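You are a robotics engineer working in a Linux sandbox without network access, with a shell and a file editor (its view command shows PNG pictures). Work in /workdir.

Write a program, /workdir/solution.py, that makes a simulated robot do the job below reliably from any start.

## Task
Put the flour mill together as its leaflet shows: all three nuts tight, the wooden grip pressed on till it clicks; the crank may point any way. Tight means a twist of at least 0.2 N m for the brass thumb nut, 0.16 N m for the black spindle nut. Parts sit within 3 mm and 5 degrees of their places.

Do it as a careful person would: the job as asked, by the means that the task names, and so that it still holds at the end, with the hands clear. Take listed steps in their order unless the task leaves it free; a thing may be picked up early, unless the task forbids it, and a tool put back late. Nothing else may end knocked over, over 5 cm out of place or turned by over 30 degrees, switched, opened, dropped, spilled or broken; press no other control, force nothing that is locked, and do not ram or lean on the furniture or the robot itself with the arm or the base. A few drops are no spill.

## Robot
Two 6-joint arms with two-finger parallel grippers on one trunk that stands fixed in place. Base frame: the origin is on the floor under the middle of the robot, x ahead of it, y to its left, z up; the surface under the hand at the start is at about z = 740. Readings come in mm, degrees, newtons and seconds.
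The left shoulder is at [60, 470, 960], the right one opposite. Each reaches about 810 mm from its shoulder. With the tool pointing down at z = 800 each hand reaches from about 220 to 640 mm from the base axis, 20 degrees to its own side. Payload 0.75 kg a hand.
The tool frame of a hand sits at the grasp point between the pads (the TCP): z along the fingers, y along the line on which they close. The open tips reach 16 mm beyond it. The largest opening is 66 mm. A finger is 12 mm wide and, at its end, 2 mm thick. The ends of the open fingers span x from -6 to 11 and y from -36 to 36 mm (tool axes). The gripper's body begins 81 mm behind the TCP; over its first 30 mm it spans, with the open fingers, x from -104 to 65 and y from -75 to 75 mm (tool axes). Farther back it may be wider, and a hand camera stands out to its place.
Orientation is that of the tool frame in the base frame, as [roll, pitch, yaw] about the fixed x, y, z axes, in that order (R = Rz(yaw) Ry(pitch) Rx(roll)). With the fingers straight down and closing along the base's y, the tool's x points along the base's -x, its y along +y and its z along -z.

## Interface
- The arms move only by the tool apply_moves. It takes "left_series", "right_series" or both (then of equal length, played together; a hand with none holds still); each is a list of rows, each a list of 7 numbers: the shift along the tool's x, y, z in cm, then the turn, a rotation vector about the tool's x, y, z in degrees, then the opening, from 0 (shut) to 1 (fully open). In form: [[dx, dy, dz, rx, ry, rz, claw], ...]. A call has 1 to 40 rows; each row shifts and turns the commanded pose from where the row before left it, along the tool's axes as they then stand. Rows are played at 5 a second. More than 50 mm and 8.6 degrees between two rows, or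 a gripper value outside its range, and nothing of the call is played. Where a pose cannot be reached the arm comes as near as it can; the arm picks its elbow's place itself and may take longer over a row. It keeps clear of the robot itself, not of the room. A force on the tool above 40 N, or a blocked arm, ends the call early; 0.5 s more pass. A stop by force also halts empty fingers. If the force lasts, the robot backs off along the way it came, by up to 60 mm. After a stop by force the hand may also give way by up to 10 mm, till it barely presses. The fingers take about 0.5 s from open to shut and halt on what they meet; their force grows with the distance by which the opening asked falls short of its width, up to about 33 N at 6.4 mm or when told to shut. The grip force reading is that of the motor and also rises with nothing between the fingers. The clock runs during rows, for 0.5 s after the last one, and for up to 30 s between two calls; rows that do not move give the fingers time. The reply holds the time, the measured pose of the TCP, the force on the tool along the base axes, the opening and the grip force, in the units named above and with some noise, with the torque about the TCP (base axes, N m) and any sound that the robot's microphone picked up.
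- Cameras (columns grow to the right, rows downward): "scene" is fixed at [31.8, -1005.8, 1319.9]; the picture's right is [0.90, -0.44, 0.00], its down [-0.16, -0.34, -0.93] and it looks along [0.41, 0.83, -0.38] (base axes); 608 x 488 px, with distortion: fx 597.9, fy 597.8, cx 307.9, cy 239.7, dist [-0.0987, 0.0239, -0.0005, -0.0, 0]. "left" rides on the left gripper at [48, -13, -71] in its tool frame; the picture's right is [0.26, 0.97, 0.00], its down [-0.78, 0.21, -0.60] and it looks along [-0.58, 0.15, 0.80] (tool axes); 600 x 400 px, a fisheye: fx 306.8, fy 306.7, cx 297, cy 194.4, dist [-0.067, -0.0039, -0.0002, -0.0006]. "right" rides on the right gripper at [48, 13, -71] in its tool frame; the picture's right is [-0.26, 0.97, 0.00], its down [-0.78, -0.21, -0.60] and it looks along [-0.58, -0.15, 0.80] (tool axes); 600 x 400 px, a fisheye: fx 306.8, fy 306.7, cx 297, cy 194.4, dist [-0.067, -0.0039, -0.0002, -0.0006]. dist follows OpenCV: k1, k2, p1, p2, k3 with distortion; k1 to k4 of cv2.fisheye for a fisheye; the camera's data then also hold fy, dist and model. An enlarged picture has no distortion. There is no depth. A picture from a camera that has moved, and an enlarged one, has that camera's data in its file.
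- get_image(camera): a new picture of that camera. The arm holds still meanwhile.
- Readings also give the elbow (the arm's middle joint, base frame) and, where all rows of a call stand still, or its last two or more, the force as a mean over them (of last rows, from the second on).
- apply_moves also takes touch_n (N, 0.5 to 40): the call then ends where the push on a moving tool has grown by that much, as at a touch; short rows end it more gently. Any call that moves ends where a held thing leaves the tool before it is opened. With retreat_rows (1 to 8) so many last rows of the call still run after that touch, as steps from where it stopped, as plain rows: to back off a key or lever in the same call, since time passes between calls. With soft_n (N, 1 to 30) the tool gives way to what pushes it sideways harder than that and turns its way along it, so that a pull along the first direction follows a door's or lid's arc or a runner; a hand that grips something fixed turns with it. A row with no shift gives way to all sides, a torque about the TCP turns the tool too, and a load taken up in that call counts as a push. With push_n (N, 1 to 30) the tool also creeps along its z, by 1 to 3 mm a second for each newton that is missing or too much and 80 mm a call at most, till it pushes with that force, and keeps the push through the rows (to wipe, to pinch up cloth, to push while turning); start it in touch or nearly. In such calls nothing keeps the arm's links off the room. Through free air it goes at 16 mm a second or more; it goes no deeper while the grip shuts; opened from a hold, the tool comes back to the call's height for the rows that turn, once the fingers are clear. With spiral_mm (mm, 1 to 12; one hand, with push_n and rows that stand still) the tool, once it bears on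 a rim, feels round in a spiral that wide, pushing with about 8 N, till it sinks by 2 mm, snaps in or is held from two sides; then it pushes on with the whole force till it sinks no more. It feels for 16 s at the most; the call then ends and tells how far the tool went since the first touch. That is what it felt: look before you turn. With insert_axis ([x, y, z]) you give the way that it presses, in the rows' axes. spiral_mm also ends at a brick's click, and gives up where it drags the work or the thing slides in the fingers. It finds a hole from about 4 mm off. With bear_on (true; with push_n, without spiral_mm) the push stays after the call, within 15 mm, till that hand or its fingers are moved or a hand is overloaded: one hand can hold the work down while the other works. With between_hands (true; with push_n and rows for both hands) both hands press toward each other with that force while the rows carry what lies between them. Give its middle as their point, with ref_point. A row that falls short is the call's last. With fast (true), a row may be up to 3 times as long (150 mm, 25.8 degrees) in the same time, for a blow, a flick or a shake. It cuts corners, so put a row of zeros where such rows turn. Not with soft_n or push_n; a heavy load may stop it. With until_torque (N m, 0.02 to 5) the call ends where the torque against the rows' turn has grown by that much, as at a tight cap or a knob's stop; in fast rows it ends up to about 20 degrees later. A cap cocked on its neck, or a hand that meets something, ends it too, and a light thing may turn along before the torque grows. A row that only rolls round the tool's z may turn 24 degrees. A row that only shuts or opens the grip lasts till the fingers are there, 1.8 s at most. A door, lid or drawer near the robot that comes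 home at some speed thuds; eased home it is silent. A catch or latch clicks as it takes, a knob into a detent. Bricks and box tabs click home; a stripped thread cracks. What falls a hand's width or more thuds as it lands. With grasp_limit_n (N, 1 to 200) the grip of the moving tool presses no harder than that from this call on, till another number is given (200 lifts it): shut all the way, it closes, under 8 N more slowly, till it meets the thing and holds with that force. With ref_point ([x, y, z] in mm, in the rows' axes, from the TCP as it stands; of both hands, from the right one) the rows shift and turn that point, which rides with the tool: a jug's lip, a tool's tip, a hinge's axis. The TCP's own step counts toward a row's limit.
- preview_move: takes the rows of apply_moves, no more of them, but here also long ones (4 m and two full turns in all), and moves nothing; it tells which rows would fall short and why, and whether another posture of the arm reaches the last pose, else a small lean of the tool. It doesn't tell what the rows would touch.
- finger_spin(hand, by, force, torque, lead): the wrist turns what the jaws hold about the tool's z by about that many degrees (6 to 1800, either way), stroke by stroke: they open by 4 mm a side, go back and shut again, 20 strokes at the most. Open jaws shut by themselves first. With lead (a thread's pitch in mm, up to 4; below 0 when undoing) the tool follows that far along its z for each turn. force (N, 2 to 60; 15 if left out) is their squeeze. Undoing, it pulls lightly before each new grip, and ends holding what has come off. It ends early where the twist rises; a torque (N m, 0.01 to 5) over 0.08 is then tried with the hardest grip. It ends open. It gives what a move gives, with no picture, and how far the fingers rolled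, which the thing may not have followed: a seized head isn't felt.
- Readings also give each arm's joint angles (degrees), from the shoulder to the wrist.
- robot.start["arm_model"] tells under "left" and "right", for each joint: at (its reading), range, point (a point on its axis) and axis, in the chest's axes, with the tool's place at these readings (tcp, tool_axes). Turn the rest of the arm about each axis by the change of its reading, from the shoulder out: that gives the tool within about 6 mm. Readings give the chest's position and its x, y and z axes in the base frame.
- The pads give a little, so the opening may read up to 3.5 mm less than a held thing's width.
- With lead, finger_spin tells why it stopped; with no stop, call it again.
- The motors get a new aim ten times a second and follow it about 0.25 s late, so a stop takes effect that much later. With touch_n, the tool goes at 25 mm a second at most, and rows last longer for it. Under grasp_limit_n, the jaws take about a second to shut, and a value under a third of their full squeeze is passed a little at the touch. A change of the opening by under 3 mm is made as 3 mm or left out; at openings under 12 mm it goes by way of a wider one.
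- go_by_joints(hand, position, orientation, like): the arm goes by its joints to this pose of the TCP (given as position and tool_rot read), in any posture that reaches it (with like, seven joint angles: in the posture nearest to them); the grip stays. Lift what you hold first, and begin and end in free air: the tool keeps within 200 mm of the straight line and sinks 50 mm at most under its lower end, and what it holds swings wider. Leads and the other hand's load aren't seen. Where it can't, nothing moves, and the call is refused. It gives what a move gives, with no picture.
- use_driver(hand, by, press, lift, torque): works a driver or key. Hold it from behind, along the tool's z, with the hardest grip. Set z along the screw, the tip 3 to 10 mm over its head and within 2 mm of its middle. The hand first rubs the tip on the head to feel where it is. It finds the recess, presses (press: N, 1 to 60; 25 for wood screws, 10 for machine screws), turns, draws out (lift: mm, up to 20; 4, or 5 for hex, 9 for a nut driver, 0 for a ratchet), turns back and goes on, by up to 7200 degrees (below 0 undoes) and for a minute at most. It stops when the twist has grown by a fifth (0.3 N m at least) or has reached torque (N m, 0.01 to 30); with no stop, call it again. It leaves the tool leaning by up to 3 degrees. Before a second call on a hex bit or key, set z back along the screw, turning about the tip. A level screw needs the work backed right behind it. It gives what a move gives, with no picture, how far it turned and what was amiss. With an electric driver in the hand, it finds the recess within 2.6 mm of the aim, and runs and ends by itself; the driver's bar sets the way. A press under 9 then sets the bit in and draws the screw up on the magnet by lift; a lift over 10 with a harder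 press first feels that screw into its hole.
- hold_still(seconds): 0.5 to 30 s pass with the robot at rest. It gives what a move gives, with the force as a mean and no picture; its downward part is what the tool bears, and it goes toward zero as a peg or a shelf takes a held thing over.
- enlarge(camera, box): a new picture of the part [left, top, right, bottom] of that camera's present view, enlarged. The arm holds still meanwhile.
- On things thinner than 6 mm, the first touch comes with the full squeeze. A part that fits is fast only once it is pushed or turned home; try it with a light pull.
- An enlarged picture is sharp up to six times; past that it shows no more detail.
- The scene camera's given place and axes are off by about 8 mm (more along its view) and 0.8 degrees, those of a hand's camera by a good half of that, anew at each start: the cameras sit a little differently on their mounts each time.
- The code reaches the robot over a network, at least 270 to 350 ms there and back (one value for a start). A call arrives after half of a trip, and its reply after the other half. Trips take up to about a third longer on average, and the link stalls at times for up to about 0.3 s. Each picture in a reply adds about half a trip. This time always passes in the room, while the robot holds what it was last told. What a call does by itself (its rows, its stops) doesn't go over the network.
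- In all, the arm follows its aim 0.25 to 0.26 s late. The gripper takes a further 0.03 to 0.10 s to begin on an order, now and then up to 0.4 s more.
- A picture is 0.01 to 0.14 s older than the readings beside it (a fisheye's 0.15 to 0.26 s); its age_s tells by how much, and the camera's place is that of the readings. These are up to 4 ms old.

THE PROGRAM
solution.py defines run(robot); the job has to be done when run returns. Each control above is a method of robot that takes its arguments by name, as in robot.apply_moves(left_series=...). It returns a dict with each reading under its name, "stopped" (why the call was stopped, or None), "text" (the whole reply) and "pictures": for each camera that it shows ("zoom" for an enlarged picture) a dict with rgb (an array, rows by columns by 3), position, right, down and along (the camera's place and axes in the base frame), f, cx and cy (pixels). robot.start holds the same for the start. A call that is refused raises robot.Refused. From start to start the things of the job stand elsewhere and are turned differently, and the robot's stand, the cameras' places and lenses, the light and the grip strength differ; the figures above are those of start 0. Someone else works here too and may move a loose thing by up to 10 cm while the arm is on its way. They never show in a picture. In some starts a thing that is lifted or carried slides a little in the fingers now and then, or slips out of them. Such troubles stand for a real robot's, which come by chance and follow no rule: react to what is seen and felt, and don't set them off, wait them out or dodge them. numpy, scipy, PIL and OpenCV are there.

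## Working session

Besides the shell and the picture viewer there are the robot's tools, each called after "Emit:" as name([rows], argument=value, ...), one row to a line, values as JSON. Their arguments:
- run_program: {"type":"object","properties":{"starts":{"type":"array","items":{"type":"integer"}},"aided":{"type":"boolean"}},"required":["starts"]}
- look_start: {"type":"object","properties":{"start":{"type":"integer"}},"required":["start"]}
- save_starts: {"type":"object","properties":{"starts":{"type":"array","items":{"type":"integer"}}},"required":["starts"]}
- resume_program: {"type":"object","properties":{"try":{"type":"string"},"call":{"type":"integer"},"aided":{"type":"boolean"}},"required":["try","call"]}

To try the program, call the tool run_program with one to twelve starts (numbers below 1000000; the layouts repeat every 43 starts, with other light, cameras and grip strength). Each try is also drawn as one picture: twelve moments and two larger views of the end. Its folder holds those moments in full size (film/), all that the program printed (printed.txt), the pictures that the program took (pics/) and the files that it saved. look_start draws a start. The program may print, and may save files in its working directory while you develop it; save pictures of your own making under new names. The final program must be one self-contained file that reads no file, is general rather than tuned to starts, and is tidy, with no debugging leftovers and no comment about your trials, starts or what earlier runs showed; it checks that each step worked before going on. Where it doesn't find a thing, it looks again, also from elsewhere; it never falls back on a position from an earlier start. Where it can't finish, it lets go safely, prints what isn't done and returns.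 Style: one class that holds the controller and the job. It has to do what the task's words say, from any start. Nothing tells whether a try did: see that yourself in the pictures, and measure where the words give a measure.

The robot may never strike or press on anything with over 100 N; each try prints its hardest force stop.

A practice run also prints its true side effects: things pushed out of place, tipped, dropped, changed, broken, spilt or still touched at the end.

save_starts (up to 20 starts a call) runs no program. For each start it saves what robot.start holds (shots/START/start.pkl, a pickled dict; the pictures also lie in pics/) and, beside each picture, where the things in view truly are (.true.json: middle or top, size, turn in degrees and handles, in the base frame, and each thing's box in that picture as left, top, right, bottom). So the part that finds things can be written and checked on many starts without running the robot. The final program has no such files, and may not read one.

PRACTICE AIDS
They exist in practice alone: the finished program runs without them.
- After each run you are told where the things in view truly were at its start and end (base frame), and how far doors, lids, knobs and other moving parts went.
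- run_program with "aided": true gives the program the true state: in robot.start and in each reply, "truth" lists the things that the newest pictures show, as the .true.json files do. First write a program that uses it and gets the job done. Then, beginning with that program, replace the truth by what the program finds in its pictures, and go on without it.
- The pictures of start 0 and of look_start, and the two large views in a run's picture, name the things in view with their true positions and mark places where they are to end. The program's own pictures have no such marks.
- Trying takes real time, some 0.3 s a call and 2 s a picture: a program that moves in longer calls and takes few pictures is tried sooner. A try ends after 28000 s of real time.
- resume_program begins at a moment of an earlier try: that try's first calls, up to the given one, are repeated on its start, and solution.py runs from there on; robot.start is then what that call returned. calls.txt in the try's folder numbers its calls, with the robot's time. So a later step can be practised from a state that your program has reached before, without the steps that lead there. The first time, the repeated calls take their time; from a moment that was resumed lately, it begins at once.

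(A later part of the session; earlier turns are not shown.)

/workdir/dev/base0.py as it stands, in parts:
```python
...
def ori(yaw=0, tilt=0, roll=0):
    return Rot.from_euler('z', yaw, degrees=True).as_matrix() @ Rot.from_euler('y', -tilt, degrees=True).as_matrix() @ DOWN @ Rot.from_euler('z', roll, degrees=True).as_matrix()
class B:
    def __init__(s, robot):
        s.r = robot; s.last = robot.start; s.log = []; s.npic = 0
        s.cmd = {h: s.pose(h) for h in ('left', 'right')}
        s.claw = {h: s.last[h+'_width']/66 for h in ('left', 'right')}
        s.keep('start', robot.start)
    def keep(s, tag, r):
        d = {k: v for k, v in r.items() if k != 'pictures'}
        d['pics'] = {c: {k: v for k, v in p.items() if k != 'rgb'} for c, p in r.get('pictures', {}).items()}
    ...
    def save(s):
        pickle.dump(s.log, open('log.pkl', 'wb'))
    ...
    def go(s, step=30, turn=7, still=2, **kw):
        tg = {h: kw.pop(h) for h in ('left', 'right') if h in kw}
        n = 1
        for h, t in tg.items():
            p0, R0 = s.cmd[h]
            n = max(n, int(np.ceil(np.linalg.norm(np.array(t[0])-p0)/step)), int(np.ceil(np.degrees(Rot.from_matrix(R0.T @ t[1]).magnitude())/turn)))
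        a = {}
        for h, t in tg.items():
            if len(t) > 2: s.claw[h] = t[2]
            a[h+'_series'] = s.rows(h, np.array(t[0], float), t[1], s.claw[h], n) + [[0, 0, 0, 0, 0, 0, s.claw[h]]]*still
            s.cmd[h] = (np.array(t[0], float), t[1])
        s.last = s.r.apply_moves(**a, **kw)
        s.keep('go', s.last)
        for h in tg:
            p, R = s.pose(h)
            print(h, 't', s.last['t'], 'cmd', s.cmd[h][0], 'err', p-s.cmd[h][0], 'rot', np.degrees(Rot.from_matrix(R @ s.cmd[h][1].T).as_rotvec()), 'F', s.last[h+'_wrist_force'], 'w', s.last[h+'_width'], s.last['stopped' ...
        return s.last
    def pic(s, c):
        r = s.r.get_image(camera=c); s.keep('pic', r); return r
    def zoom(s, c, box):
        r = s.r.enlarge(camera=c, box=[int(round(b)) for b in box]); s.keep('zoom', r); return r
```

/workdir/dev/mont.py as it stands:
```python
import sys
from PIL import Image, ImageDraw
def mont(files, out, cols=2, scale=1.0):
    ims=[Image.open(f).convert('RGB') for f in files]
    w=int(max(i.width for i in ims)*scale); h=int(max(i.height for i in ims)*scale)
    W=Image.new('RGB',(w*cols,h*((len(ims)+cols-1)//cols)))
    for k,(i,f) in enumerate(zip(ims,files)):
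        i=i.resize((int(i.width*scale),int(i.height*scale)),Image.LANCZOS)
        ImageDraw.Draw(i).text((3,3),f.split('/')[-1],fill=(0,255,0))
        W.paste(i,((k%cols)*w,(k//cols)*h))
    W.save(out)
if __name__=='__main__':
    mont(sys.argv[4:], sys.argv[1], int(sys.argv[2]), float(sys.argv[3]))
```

```bash
cd /workdir; cat > /tmp/an.py <<'EOF'
import pickle, numpy as np
np.set_printoptions(precision=0, suppress=True, linewidth=200)
L=pickle.load(open('runs/006_start0/log.pkl','rb'))
std=set(L[0].keys())|{'left_mean force','right_mean force'}
for i,d in enumerate(L):
    if d['tag']!='go': continue
    e=[np.array(d[h+'_position'])-d['cmd'][h][0] for h in('left','right')]
    ex=[l for l in d['text'].split('\n') if l.split(':')[0] not in std and 'joints allow' not in l]
    if ex or (i<80 and i>30): print(i,d['cmd']['left'][0],e[0],d['cmd']['right'][0],e[1],ex)
EOF
python3 /tmp/an.py | cut -c1-420
```

```text
32 [450. 150. 980.] [-2.  1.  1.] [ 300. -330. 1000.] [-2.  1. -1.] []
35 [463.  32. 980.] [-6. 38.  2.] [ 300. -330. 1000.] [-2.  1. -1.] ['left hand out of reach, approached as far as the arm can: row 3 (row 3: the arm is stretched; short by 10.0 mm and 0.0 degrees)']
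38 [523.  32. 960.] [-65.  38.  21.] [ 300. -330. 1000.] [-2.  1. -1.] ['left hand out of reach, approached as far as the arm can: row 1 (row 1: the arm is stretched; short by 19.0 mm and 0.0 degrees)']
41 [ 543.   32. 1000.] [-85.  37. -18.] [ 300. -330. 1000.] [-2.  1. -1.] ['left hand out of reach, approached as far as the arm can: row 1 (row 1: the arm is stretched; short by 21.0 mm and 0.0 degrees)']
44 [543.  92. 960.] [-84.  39. -30.] [ 300. -330. 1000.] [-2.  1. -1.] []
47 [543.  92. 980.] [-84.  39. -30.] [ 300. -330. 1000.] [-2.  1. -1.] []
50 [513.   2. 960.] [-83.  41. -18.] [ 300. -330. 1000.] [-1.  1. -1.] []
53 [523.  32. 960.] [-86.  37. -19.] [ 300. -330. 1000.] [-1.  1. -1.] ['left hand out of reach, approached as far as the arm can: row 7 (row 7: the arm is stretched; short by 4.0 mm and 6.0 degrees)']
56 [463.  32. 960.] [-87.  31. -31.] [ 300. -330. 1000.] [-1.  1. -1.] []
59 [413.  32. 880.] [-83.  25. -19.] [ 300. -330. 1000.] [-1.  1. -1.] []
62 [393.  32. 800.] [-78.  24. -21.] [ 300. -330. 1000.] [-1.  1. -1.] []
65 [463.  32. 980.] [-88.  32. -36.] [ 300. -330. 1000.] [-1.  1. -1.] []
68 [463.  32. 980.] [-88.  32. -33.] [ 300. -330. 1000.] [-1.  1. -1.] []
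70 [463.  32. 980.] [-87.  32. -32.] [ 300. -330. 1000.] [-1.  1. -1.] []
72 [463.  32. 980.] [-87.  32. -31.] [ 300. -330. 1000.] [-1.  0. -1.] []
74 [463.  32. 980.] [-87.  32. -31.] [ 300. -330. 1000.] [-1.  0. -1.] []
76 [ 300.  330. 1000.] [-114.   12.  -26.] [ 300. -330. 1000.] [-1.  0. -0.] []
77 [ 300.  330. 1000.] [-115.   12.  -26.] [ 430. -260.  880.] [-3.  2.  0.] []
110 [ 300.  330. 1000.] [-116.   14.  -27.] [463.  32. 980.] [-11. -98.  -0.] ['right hand out of reach, approached as far as the arm can: row 4 (row 4: the arm is stretched; short by 23.0 mm and 0.0 degrees)']
113 [ 300.  330. 1000.] [-116.   14.  -27.] [523.  32. 960.] [ -68. -100.   21.] ['right hand out of reach, approached as far as the arm can: row 1 (row 1: the arm is stretched; short by 20.0 mm and 0.0 degrees)']
116 [ 300.  330. 1000.] [-116.   14.  -27.] [ 543.   32. 1000.] [-88. -99. -20.] ['right hand out of reach, approached as far as the arm can: row 1 (row 1: the arm is stretched; short by 21.0 mm and 0.0 degrees)']
128 [ 300.  330. 1000.] [-116.   14.  -27.] [523.  32. 960.] [ -90. -100.  -26.] ['right hand out of reach, approached as far as the arm can: row 7 (row 7: the arm is stretched; short by 2.0 mm and 3.0 degrees)']
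```

```bash
cd /workdir
sed -i "s/            print(h, 't'/            if s.verbose: print(h, 't'/; s/^class B:/class B:\n    verbose = True/" dev/base0.py
cat dev/base0.py > solution.py; cat >> solution.py <<'EOF'
def run(robot):
    b = B(robot)
    b.go(left=([390, 20, 900], ori(-30, 20), 0), right=([300, -330, 1000], ori(0), 1))
    b.go(left=([400, 20, 790], ori(-30, 20), 0))
    for x in range(420, 521, 20):
        b.go(left=([x, 20, 790], ori(-30, 20+ (x-400)/10), 0), step=3)
    b.go(left=([400, 20, 800], ori(-30, 20), 0))
    b.save()
EOF
```

```text
(no output)
```

Emit:
run_program(starts=[11], aided=true)

```text
start 11: the program ran to its end; ended at 23 s after 9 calls; force stops 0; side effects: none; picture: runs/007_start11/film.png
truly, at the start (base frame, mm): red mill body middle [511.0, 7.0, 835.0], turned -98.0 degrees; flour drawer middle [500.0, -155.0, 767.0], turned -90.0 degrees; grey millstone middle [450.0, 210.0, 759.0], turned -90.0 degrees; brass bush middle [530.0, 340.0, 754.0], turned -90.0 degrees; drive shaft middle [665.0, 195.0, 798.0], turned -90.0 degrees; beige millstone middle [450.0, 320.0, 760.0], turned -90.0 degrees; wooden stone casing middle [560.0, 208.0, 771.0], turned -90.0 degrees; copper hopper middle [637.0, 322.0, 770.0], turned -90.0 degrees; black pillar middle [677.0, -180.0, 791.0], turned -90.0 degrees; black pillar middle [677.0, -280.0, 791.0], turned -90.0 degrees; red bridge bar middle [620.0, -230.0, 762.0], turned -90.0 degrees; mill crank middle [558.0, -278.0, 765.0], turned -90.0 degrees; brass thumb nut middle [500.0, -235.0, 757.0], turned -90.0 degrees; brass thumb nut middle [500.0, -305.0, 757.0], turned -90.0 degrees; black spindle nut middle [440.0, -235.0, 758.0], turned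 -90.0 degrees; wooden crank grip middle [440.0, -305.0, 770.0], turned -90.0 degrees
truly, at the end (base frame, mm): red mill body middle [545.0, -11.0, 835.0], turned -85.0 degrees; flour drawer middle [500.0, -155.0, 767.0], turned -90.0 degrees; grey millstone middle [450.0, 210.0, 759.0], turned -90.0 degrees; brass bush middle [530.0, 340.0, 754.0], turned -90.0 degrees; drive shaft middle [665.0, 195.0, 798.0], turned -90.0 degrees; beige millstone middle [450.0, 320.0, 760.0], turned -90.0 degrees; wooden stone casing middle [560.0, 208.0, 771.0], turned -90.0 degrees; copper hopper middle [637.0, 322.0, 770.0], turned -90.0 degrees; black pillar middle [677.0, -180.0, 791.0], turned -90.0 degrees; black pillar middle [677.0, -280.0, 791.0], turned -90.0 degrees; red bridge bar middle [620.0, -230.0, 762.0], turned -90.0 degrees; mill crank middle [558.0, -278.0, 765.0], turned -90.0 degrees; brass thumb nut middle [500.0, -235.0, 757.0], turned -90.0 degrees; brass thumb nut middle [500.0, -305.0, 757.0], turned -90.0 degrees; black spindle nut middle [440.0, -235.0, 758.0], turned -90.0 degrees; wooden crank grip middle [440.0, -305.0, 770.0], turned -90.0 degrees
left t 2.5 cmd [390.  20. 900.] err [ 0.4 -0.5  4.4] rot [-0.18 -0.13  0.27] F [-0.5, 1.2, 2.3] w 0.0 None []
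right t 2.5 cmd [ 300. -330. 1000.] err [ 0.6  2.  -2. ] rot [ 0.2  0.4 -0.1] F [5.4, 4.4, 2.5] w 65.9 None []
left t 4.5 cmd [400.  20. 790.] err [-0.2 -2.9  6. ] rot [-0.28 -0.3  -0.13] F [-0.8, -0.6, 2.8] w 0.0 None []
left t 7.2 cmd [420.  20. 790.] err [-3.3  0.5  1.5] rot [ 0.28  0.3  -0.06] F [-4.3, 6.1, 3.2] w 0.0 None []
left t 9.8 cmd [440.  20. 790.] err [-2.5 -0.5  2.1] rot [ 0.1   0.17 -0.  ] F [-7.1, 8.6, 2.7] w 0.0 None []
left t 12.4 cmd [460.  20. 790.] err [-20.   -7.8   1.8] rot [ 0.76  1.3  -0.6 ] F [-20.1, 17.9, 11.4] w 0.0 None []
left t 15.1 cmd [480.  20. 790.] err [-33.  -20.5   1.7] rot [ 0.39  1.16 -2.44] F [-20.9, 14.7, 11.2] w 0.0 None []
left t 17.7 cmd [500.  20. 790.] err [-42.  -33.1   1.7] rot [ 0.1   0.99 -3.65] F [-22.7, 13.1, 10.6] w 0.0 None []
left t 20.3 cmd [520.  20. 790.] err [-50.  -42.    2.1] rot [-0.17  1.17 -4.87] F [-22.4, 9.7, 9.6] w 0.0 None []
left t 22.6 cmd [400.  20. 800.] err [ -3.8   0.1 -11.2] rot [ 0.76  0.37 -0.03] F [4.3, -7.1, -4.2] w 0.0 None []
```

```bash
cd /workdir
cat > /tmp/top.py <<'EOF'
import pickle, numpy as np, cv2
from PIL import Image
def top(s,z=740):
    d=pickle.load(open(f'shots/{s}/start.pkl','rb')); p=d['pictures']['scene']
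    xs=np.arange(950,50,-2.); ys=np.arange(520,-520,-2.)
    P=np.stack([*np.meshgrid(xs,ys,indexing='ij'),np.full((len(xs),len(ys)),z)],-1)
    X=(P-p['position'])@np.array([p['right'],p['down'],p['along']]).T
    K=np.array([[p['f'],0,p['cx']],[0,p['fy'],p['cy']],[0,0,1]])
    uv=cv2.projectPoints(X.reshape(-1,1,3),np.zeros(3),np.zeros(3),K,np.array(p['dist']))[0].reshape(len(xs),len(ys),2).astype('f4')
    im=cv2.remap(p['rgb'],uv[...,0],uv[...,1],cv2.INTER_LINEAR)
    for x in range(100,950,100):
        r=int((950-x)/2); im[r,::3]=(0,255,255); cv2.putText(im,str(x),(2,r-2),0,0.35,(0,255,255))
    for y in range(-500,501,100):
        c=int((520-y)/2); im[::3,c]=(0,255,255); cv2.putText(im,str(y),(c,10),0,0.35,(0,255,255))
    return im
Image.fromarray(np.vstack([np.hstack([top(s) for s in r]) for r in ((0,2,5),(12,15,19))])).save('/tmp/a.png')
EOF
python3 /tmp/top.py
```

```text
(no output)
```

View /tmp/a.png

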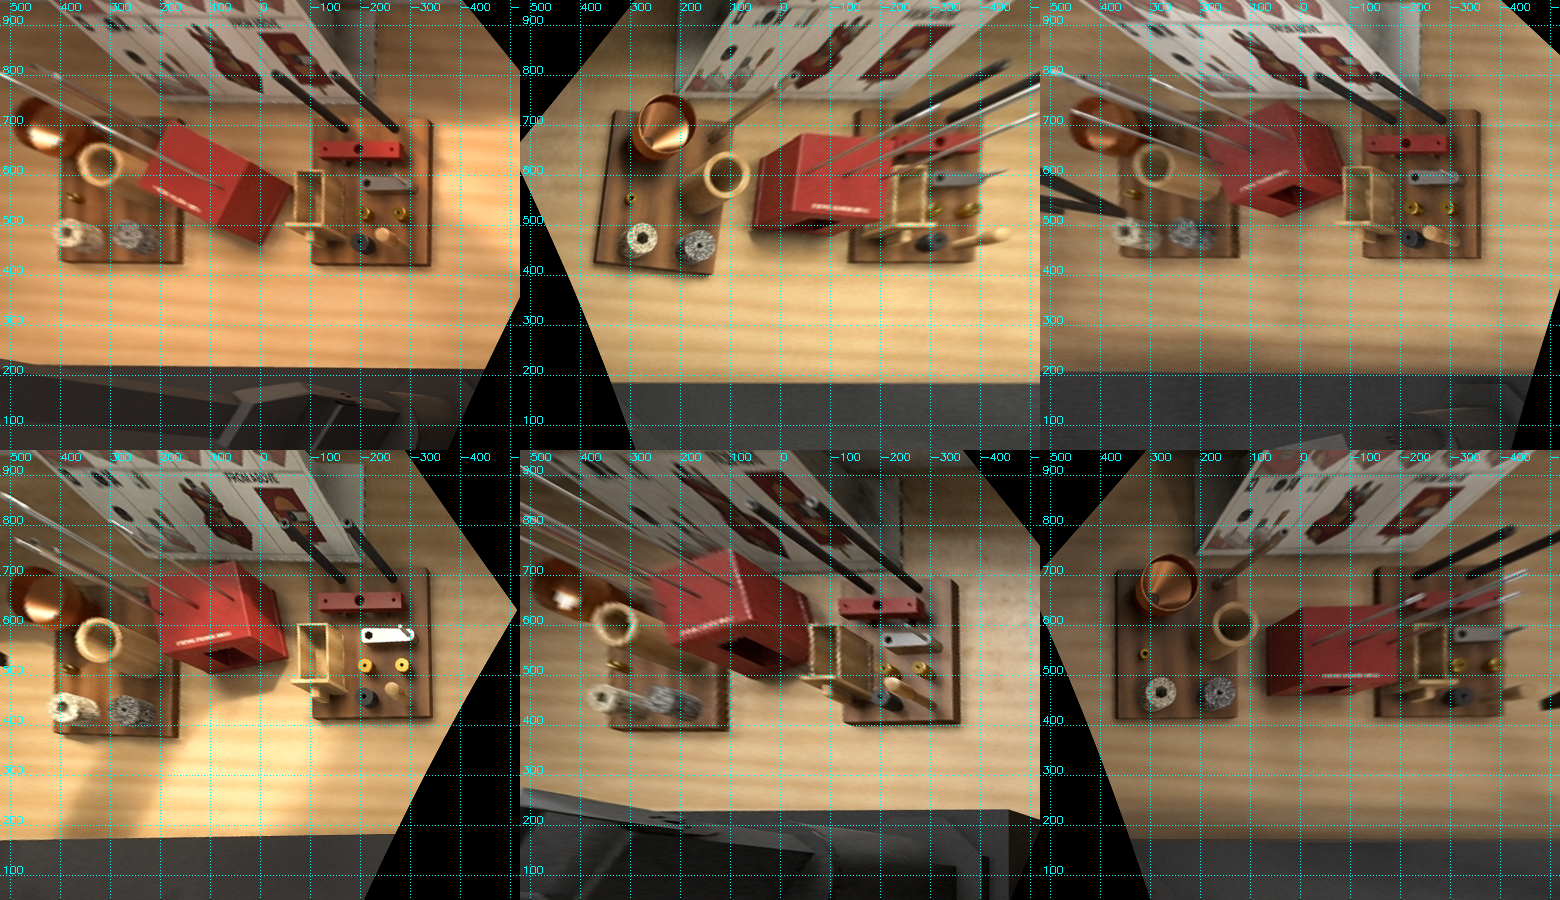

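```bash
cd /workdir
cat dev/base0.py > solution.py; cat >> solution.py <<'EOF'
def run(robot):
    b = B(robot); b.verbose = False
    b.go(left=([520, 150, 900], ori(-40, 35), 0), right=([300, -330, 1000], ori(0), 1))
    b.go(left=([625, 90, 900], ori(-35, 35), 0))
    b.go(left=([625, 40, 850], ori(-35, 35), 0))
    b.go(left=([625, 30, 795], ori(-35, 35), 0))
    b.verbose = True
    for x in range(600, 421, -35):
        b.go(left=([x, 20, 795], ori(-35, 35), 0), step=4)
    b.go(left=([480, 40, 850], ori(-35, 35), 0))
    b.save()
EOF
sed -i 's/b.go(left=(\[625, 90, 900\].*/b.go(left=([450, 130, 900], ori(-35, 30), 0))/; /625, 40, 850/d; s/\[625, 30, 795\]/[410, 65, 795]/; s/range(600, 421, -35)/range(450, 600, 35)/; s/\[x, 20, 795\]/[x, 65+(x-410)*0.35, 795]/; s/\[480, 40, 850\]/[400, 100, 830]/' solution.py; tail -12 solution.py
```

```text
    def zoom(s, c, box):
        r = s.r.enlarge(camera=c, box=[int(round(b)) for b in box]); s.keep('zoom', r); return r
def run(robot):
    b = B(robot); b.verbose = False
    b.go(left=([520, 150, 900], ori(-40, 35), 0), right=([300, -330, 1000], ori(0), 1))
    b.go(left=([450, 130, 900], ori(-35, 30), 0))
    b.go(left=([410, 65, 795], ori(-35, 35), 0))
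    b.verbose = True
    for x in range(450, 600, 35):
        b.go(left=([x, 65+(x-410)*0.35, 795], ori(-35, 35), 0), step=4)
    b.go(left=([400, 100, 830], ori(-35, 35), 0))
    b.save()
```

Emit:
run_program(starts=[11], aided=true)

```text
start 11: the program ran to its end; ended at 26 s after 9 calls; force stops 0; side effects: none; picture: runs/008_start11/film.png
truly, at the start (base frame, mm): red mill body middle [511.0, 7.0, 835.0], turned -98.0 degrees; flour drawer middle [500.0, -155.0, 767.0], turned -90.0 degrees; grey millstone middle [450.0, 210.0, 759.0], turned -90.0 degrees; brass bush middle [530.0, 340.0, 754.0], turned -90.0 degrees; drive shaft middle [665.0, 195.0, 798.0], turned -90.0 degrees; beige millstone middle [450.0, 320.0, 760.0], turned -90.0 degrees; wooden stone casing middle [560.0, 208.0, 771.0], turned -90.0 degrees; copper hopper middle [637.0, 322.0, 770.0], turned -90.0 degrees; black pillar middle [677.0, -180.0, 791.0], turned -90.0 degrees; black pillar middle [677.0, -280.0, 791.0], turned -90.0 degrees; red bridge bar middle [620.0, -230.0, 762.0], turned -90.0 degrees; mill crank middle [558.0, -278.0, 765.0], turned -90.0 degrees; brass thumb nut middle [500.0, -235.0, 757.0], turned -90.0 degrees; brass thumb nut middle [500.0, -305.0, 757.0], turned -90.0 degrees; black spindle nut middle [440.0, -235.0, 758.0], turned -90.0 degrees; wooden crank grip middle [440.0, -305.0, 770.0], turned -90.0 degrees
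truly, at the end (base frame, mm): red mill body middle [559.0, 5.0, 835.0], turned -127.0 degrees; flour drawer middle [500.0, -155.0, 767.0], turned -90.0 degrees; grey millstone middle [450.0, 210.0, 759.0], turned -90.0 degrees; brass bush middle [530.0, 340.0, 754.0], turned -90.0 degrees; drive shaft middle [665.0, 195.0, 798.0], turned -90.0 degrees; beige millstone middle [450.0, 320.0, 760.0], turned -90.0 degrees; wooden stone casing middle [560.0, 208.0, 771.0], turned -90.0 degrees; copper hopper middle [637.0, 322.0, 770.0], turned -90.0 degrees; black pillar middle [677.0, -180.0, 791.0], turned -90.0 degrees; black pillar middle [677.0, -280.0, 791.0], turned -90.0 degrees; red bridge bar middle [620.0, -230.0, 762.0], turned -90.0 degrees; mill crank middle [558.0, -278.0, 765.0], turned -90.0 degrees; brass thumb nut middle [500.0, -235.0, 757.0], turned -90.0 degrees; brass thumb nut middle [500.0, -305.0, 757.0], turned -90.0 degrees; black spindle nut middle [440.0, -235.0, 758.0], turned -90.0 degrees; wooden crank grip middle [440.0, -305.0, 770.0], turned -90.0 degrees
left t 10.2 cmd [450.  79. 795.] err [-6.4 -1.4  0.4] rot [ 0.05  0.21 -0.46] F [-6.7, 5.3, 2.2] w 0.0 None []
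left t 13.5 cmd [485.    91.25 795.  ] err [-27.4  -16.45  -6.2 ] rot [ 0.76  1.18 -2.76] F [-14.3, 5.4, 1.1] w 0.0 None []
left t 16.7 cmd [520.  103.5 795. ] err [-16.8  -4.3  -7. ] rot [ 0.9   1.69 -1.07] F [-13.7, 8.8, 3.0] w 0.0 None []
left t 20.0 cmd [555.   115.75 795.  ] err [-4.1   0.05 -2.5 ] rot [ 0.2   0.71 -0.17] F [-4.3, 2.4, 1.6] w 0.0 None []
left t 23.2 cmd [590. 128. 795.] err [-3.3 -2.9  4.1] rot [-0.45  0.07 -0.19] F [-8.2, 5.1, 1.7] w 0.0 None []
left t 25.9 cmd [400. 100. 830.] err [-0.9 -0.4 -4.5] rot [ 0.23  0.33 -0.2 ] F [4.8, -5.6, -5.1] w 0.0 None []
```

```bash
cd /workdir; sed -i 's/(x-410)\*0.35/(x-410)*0.2/; s/b.verbose = True/b.verbose = False/' solution.py
```

```text
(no output)
```

Emit:
run_program(starts=[11], aided=true)

```text
start 11: the program ran to its end; ended at 25 s after 9 calls; force stops 0; side effects: none; picture: runs/009_start11/film.png
truly, at the start (base frame, mm): red mill body middle [511.0, 7.0, 835.0], turned -98.0 degrees; flour drawer middle [500.0, -155.0, 767.0], turned -90.0 degrees; grey millstone middle [450.0, 210.0, 759.0], turned -90.0 degrees; brass bush middle [530.0, 340.0, 754.0], turned -90.0 degrees; drive shaft middle [665.0, 195.0, 798.0], turned -90.0 degrees; beige millstone middle [450.0, 320.0, 760.0], turned -90.0 degrees; wooden stone casing middle [560.0, 208.0, 771.0], turned -90.0 degrees; copper hopper middle [637.0, 322.0, 770.0], turned -90.0 degrees; black pillar middle [677.0, -180.0, 791.0], turned -90.0 degrees; black pillar middle [677.0, -280.0, 791.0], turned -90.0 degrees; red bridge bar middle [620.0, -230.0, 762.0], turned -90.0 degrees; mill crank middle [558.0, -278.0, 765.0], turned -90.0 degrees; brass thumb nut middle [500.0, -235.0, 757.0], turned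 -90.0 degrees; brass thumb nut middle [500.0, -305.0, 757.0], turned -90.0 degrees; black spindle nut middle [440.0, -235.0, 758.0], turned -90.0 degrees; wooden crank grip middle [440.0, -305.0, 770.0], turned -90.0 degrees
truly, at the end (base frame, mm): red mill body middle [578.0, -8.0, 835.0], turned -133.0 degrees; flour drawer middle [500.0, -155.0, 767.0], turned -90.0 degrees; grey millstone middle [450.0, 210.0, 759.0], turned -90.0 degrees; brass bush middle [530.0, 340.0, 754.0], turned -90.0 degrees; drive shaft middle [665.0, 195.0, 798.0], turned -90.0 degrees; beige millstone middle [450.0, 320.0, 760.0], turned -90.0 degrees; wooden stone casing middle [560.0, 208.0, 771.0], turned -90.0 degrees; copper hopper middle [637.0, 322.0, 770.0], turned -90.0 degrees; black pillar middle [677.0, -180.0, 791.0], turned -90.0 degrees; black pillar middle [677.0, -280.0, 791.0], turned -90.0 degrees; red bridge bar middle [620.0, -230.0, 762.0], turned -90.0 degrees; mill crank middle [558.0, -278.0, 765.0], turned -90.0 degrees; brass thumb nut middle [500.0, -235.0, 757.0], turned -90.0 degrees; brass thumb nut middle [500.0, -305.0, 757.0], turned -90.0 degrees; black spindle nut middle [440.0, -235.0, 758.0], turned -90.0 degrees; wooden crank grip middle [440.0, -305.0, 770.0], turned -90.0 degrees
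```

```bash
cd /workdir
ls runs/006_start0/pics | sed -n '95,112p' | tr '\n' ' '; python3 dev/mont.py /tmp/a.png 3 0.9 runs/006_start0/pics/0{67,69,71,73,75}_zoom.png runs/006_start0/pics/066_left.png
```

```text
081_zoom.json 081_zoom.png 083_zoom.json 083_zoom.png 086_zoom.json 086_zoom.png 088_zoom.json 088_zoom.png 092_right.json 092_right.png 093_zoom.json 093_zoom.png 096_right.json 096_right.png 097_zoom.json 097_zoom.png 099_right.json 099_right.png Traceback (most recent call last):
  File "/workdir/dev/mont.py", line 13, in <module>
    mont(sys.argv[4:], sys.argv[1], int(sys.argv[2]), float(sys.argv[3]))
    ~~~~^^^^^^^^^^^^^^^^^^^^^^^^^^^^^^^^^^^^^^^^^^^^^^^^^^^^^^^^^^^^^^^^^
  File "/workdir/dev/mont.py", line 4, in mont
    ims=[Image.open(f).convert('RGB') for f in files]
         ~~~~~~~~~~^^^
    fp = builtins.open(filename, "rb")
FileNotFoundError: [Errno 2] No such file or directory: 'runs/006_start0/pics/067_zoom.png'
```

View /tmp/a.png

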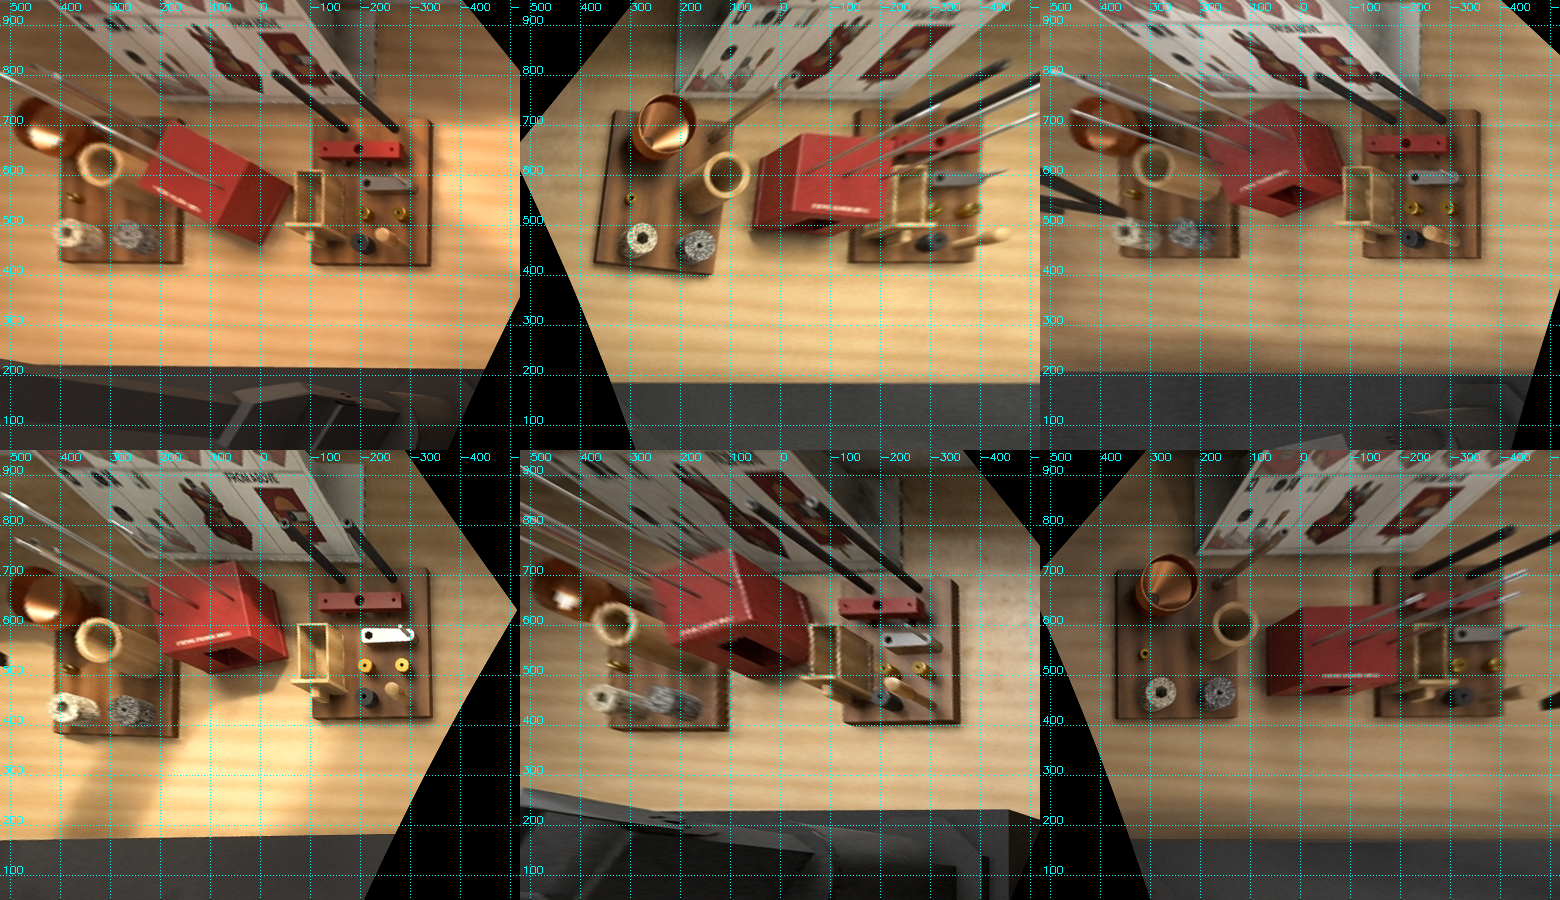

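```bash
cd /workdir; ls runs/006_start0/pics | grep png | tr '\n' ' '; du -sh runs/006_start0; df -h /workdir | tail -1
```

```text
000_left.png 000_right.png 000_scene.png 004_left.png 005_zoom.png 007_left.png 008_zoom.png 011_left.png 012_zoom.png 014_left.png 015_zoom.png 018_left.png 019_zoom.png 021_left.png 023_zoom.png 025_left.png 026_zoom.png 029_left.png 030_zoom.png 032_left.png 033_zoom.png 036_left.png 037_zoom.png 039_left.png 040_zoom.png 043_left.png 044_zoom.png 046_left.png 047_zoom.png 049_left.png 050_zoom.png 053_left.png 054_zoom.png 056_left.png 057_zoom.png 060_left.png 061_zoom.png 063_left.png 064_zoom.png 067_left.png 068_zoom.png 070_left.png 071_zoom.png 074_left.png 075_zoom.png 077_left.png 078_zoom.png 081_zoom.png 083_zoom.png 086_zoom.png 088_zoom.png 092_right.png 093_zoom.png 096_right.png 097_zoom.png 099_right.png 100_zoom.png 103_right.png 104_zoom.png 106_right.png 107_zoom.png 110_right.png 111_zoom.png 113_right.png 114_zoom.png 117_right.png 118_zoom.png 120_right.png 121_zoom.png 123_right.png 125_zoom.png 127_right.png 128_zoom.png 130_right.png 131_zoom.png 134_right.png 135_zoom.png 137_right.png 138_zoom.png 140_right.png 141_zoom.png 144_right.png 145_zoom.png 147_right.png 148_zoom.png 151_right.png 152_zoom.png 154_right.png 155_zoom.png 157_right.png 158_zoom.png 161_right.png 162_zoom.png 164_right.png 165_zoom.png 167_zoom.png 170_zoom.png 172_zoom.png 174_zoom.png 49M	runs/006_start0
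/dev/vda        252G  1.6G   80G   2% /
```

```bash
cd /workdir; python3 dev/mont.py /tmp/a.png 3 0.9 runs/006_start0/pics/0{81,83,86,88}_zoom.png runs/006_start0/pics/{170,174}_zoom.png; cat runs/006_start0/pics/081_zoom.json
```

```text
{"position": [326.8, 44.4, 1016.6], "right": [-0.3512, 0.9361, 0.0174], "down": [0.7344, 0.2638, 0.6253], "along": [0.5808, 0.2324, -0.7802], "f": 461.8, "cx": 292.1, "cy": 360.3, "age_s": 0.2}
```

View /tmp/a.png

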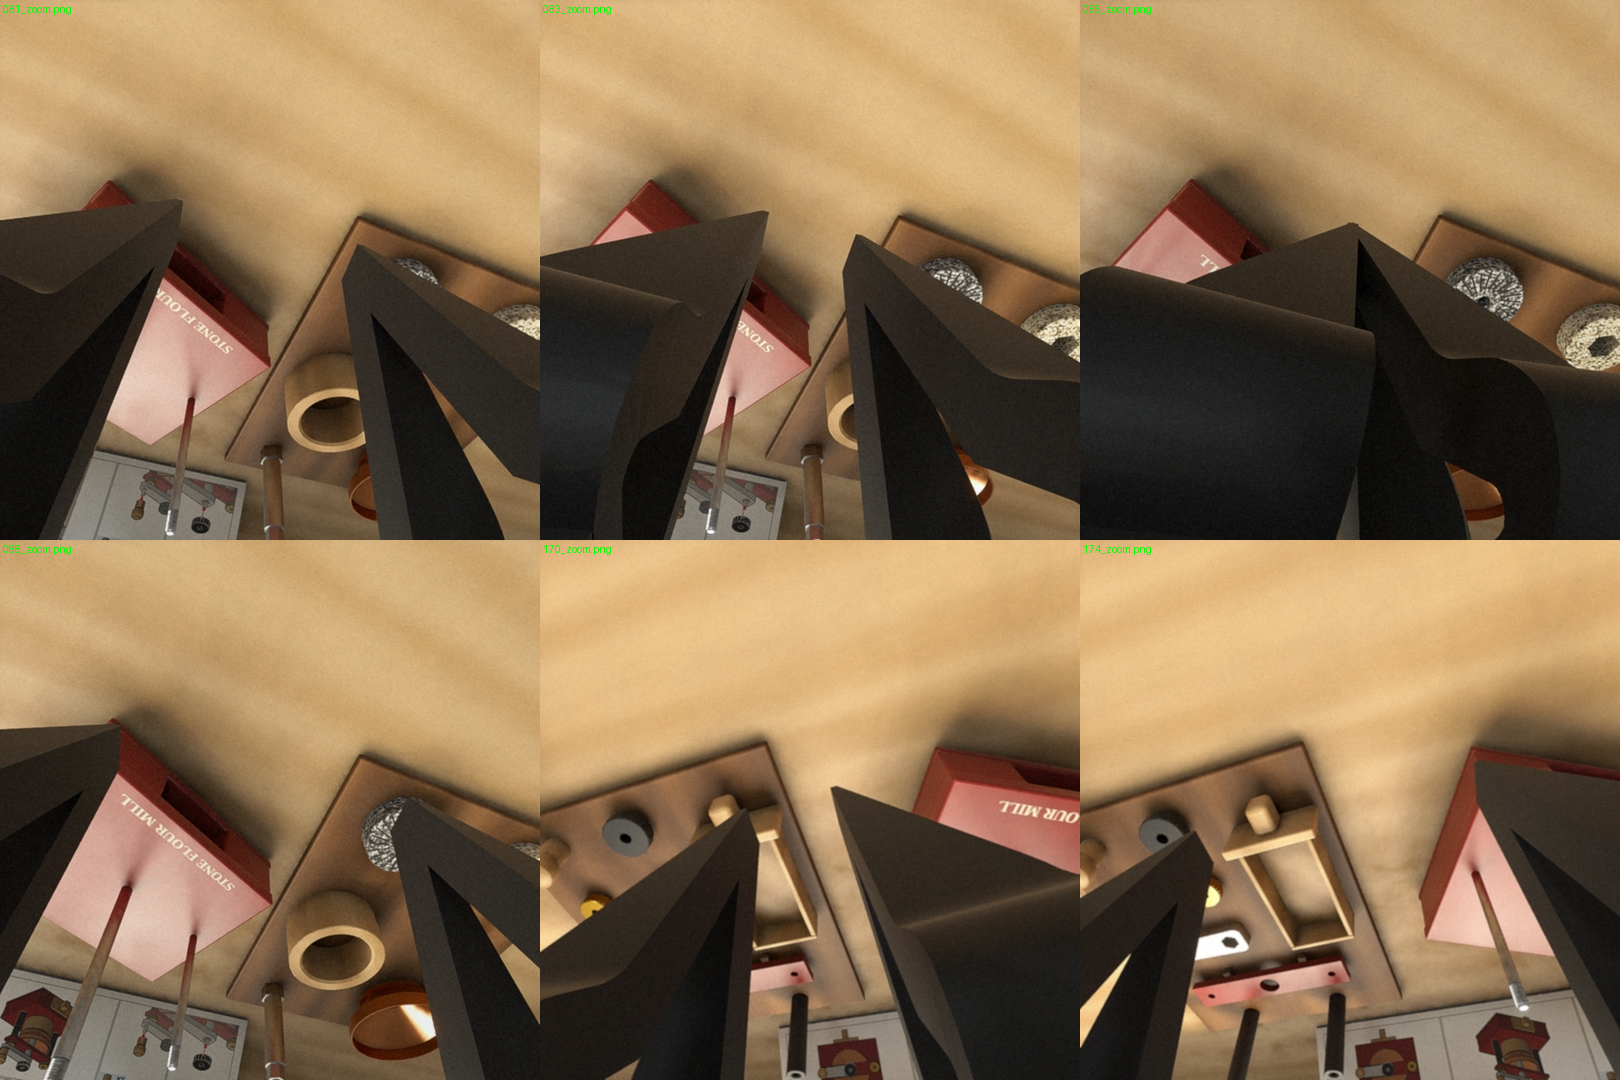

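```bash
cd /workdir; cat dev/base0.py > solution.py; cat >> solution.py <<'EOF'
def run(robot):
    b = B(robot); b.verbose = False
    b.go(left=([290, 450, 900], ori(-40, 0), 1), right=([290, -450, 900], ori(40, 0), 1))
    b.go(left=([290, 450, 810], ori(-90, -10), 1), right=([290, -450, 810], ori(90, -10), 1))
    for w in (66, 50, 34, 18, 8, 0):
        b.go(left=(*b.cmd['left'], w/66), right=(*b.cmd['right'], w/66), still=6)
        for h in ('left', 'right'):
            b.pic(h); b.zoom(h, [170, 60, 430, 320])
    b.save()
EOF
```

```text
(no output)
```

Emit:
run_program(starts=[3], aided=true)

```text
start 3: the program ran to its end; ended at 33 s after 32 calls; force stops 0; side effects: none; picture: runs/010_start3/film.png
truly, at the start (base frame, mm): red mill body middle [513.0, 15.0, 835.0], turned -116.0 degrees; flour drawer middle [500.0, -155.0, 767.0], turned -90.0 degrees; grey millstone middle [443.0, 199.0, 759.0], turned -86.0 degrees; brass bush middle [513.0, 334.0, 754.0], turned -86.0 degrees; drive shaft middle [659.0, 200.0, 798.0], turned -86.0 degrees; beige millstone middle [435.0, 309.0, 760.0], turned -86.0 degrees; wooden stone casing middle [553.0, 205.0, 771.0], turned -86.0 degrees; copper hopper middle [621.0, 324.0, 770.0], turned -86.0 degrees; black pillar middle [677.0, -180.0, 791.0], turned -90.0 degrees; black pillar middle [677.0, -280.0, 791.0], turned -90.0 degrees; red bridge bar middle [620.0, -230.0, 762.0], turned -90.0 degrees; mill crank middle [558.0, -278.0, 765.0], turned -90.0 degrees; brass thumb nut middle [500.0, -235.0, 757.0], turned -90.0 degrees; brass thumb nut middle [500.0, -305.0, 757.0], turned -90.0 degrees; black spindle nut middle [440.0, -235.0, 758.0], turned -90.0 degrees;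 wooden crank grip middle [440.0, -305.0, 770.0], turned -90.0 degrees
truly, at the end (base frame, mm): red mill body middle [513.0, 15.0, 835.0], turned -116.0 degrees; flour drawer middle [500.0, -155.0, 767.0], turned -90.0 degrees; brass bush middle [513.0, 334.0, 754.0], turned -86.0 degrees; drive shaft middle [659.0, 200.0, 798.0], turned -86.0 degrees; beige millstone middle [435.0, 309.0, 760.0], turned -86.0 degrees; wooden stone casing middle [553.0, 205.0, 771.0], turned -86.0 degrees; copper hopper middle [621.0, 324.0, 770.0], turned -86.0 degrees; black pillar middle [677.0, -180.0, 791.0], turned -90.0 degrees; black pillar middle [677.0, -280.0, 791.0], turned -90.0 degrees; red bridge bar middle [620.0, -230.0, 762.0], turned -90.0 degrees; mill crank middle [558.0, -278.0, 765.0], turned -90.0 degrees; brass thumb nut middle [500.0, -235.0, 757.0], turned -90.0 degrees; brass thumb nut middle [500.0, -305.0, 757.0], turned -90.0 degrees; wooden crank grip middle [440.0, -305.0, 770.0], turned -90.0 degrees; millstone board middle [543.0, 267.0, 752.0], turned -86.0 degrees; crank board middle [555.0, -230.0, 752.0], turned -90.0 degrees
```

```bash
cd /workdir; cat > dev/load.py <<'EOF'
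import pickle, glob, numpy as np, os
from PIL import Image
def load(run):
    """log entries with pictures, each with the readings of the move before"""
    L=pickle.load(open(f'runs/{run}/log.pkl','rb'))
    files=[f for f in sorted(glob.glob(f'runs/{run}/pics/*.png'),key=lambda f:int(os.path.basename(f).split('_')[0])) if not os.path.basename(f).startswith('000_')]
    out=[]; last=L[0]; k=0
    for d in L[1:]:
        if d['tag'] in('pic','zoom'):
            (c,p),=d['pics'].items(); p=dict(p); p['file']=files[k]; k+=1
            p['read']=last
            ds={h:np.linalg.norm(np.array(last[h+'_position'])-p['position']) for h in('left','right')}
            p['hand']=min(ds,key=ds.get) if min(ds.values())<100 else 'scene'
            out.append(p)
        else: last=d
    assert k==len(files)
    return L,out
def rgb(p): return np.array(Image.open(p['file']).convert('RGB'))
EOF
python3 -c "
import sys; sys.path.insert(0,'dev')
from load import *; from mont import mont
L,P=load('010_start3')
Z=[p for p in P if p['hand']=='left' and 'model' not in p]
mont([p['file'] for p in Z],'/tmp/a.png',3,1.0)
print([(p['read']['left_width'],p['f'],p['cx'],p['cy']) for p in Z])
"
```

```text
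[(66.0, 596.1, 291.5, 311.9), (49.9, 596.1, 291.5, 311.9), (34.0, 596.1, 291.5, 311.9), (17.9, 596.1, 291.5, 311.9), (8.1, 596.1, 291.5, 311.9), (0.0, 596.1, 291.5, 311.9)]
```

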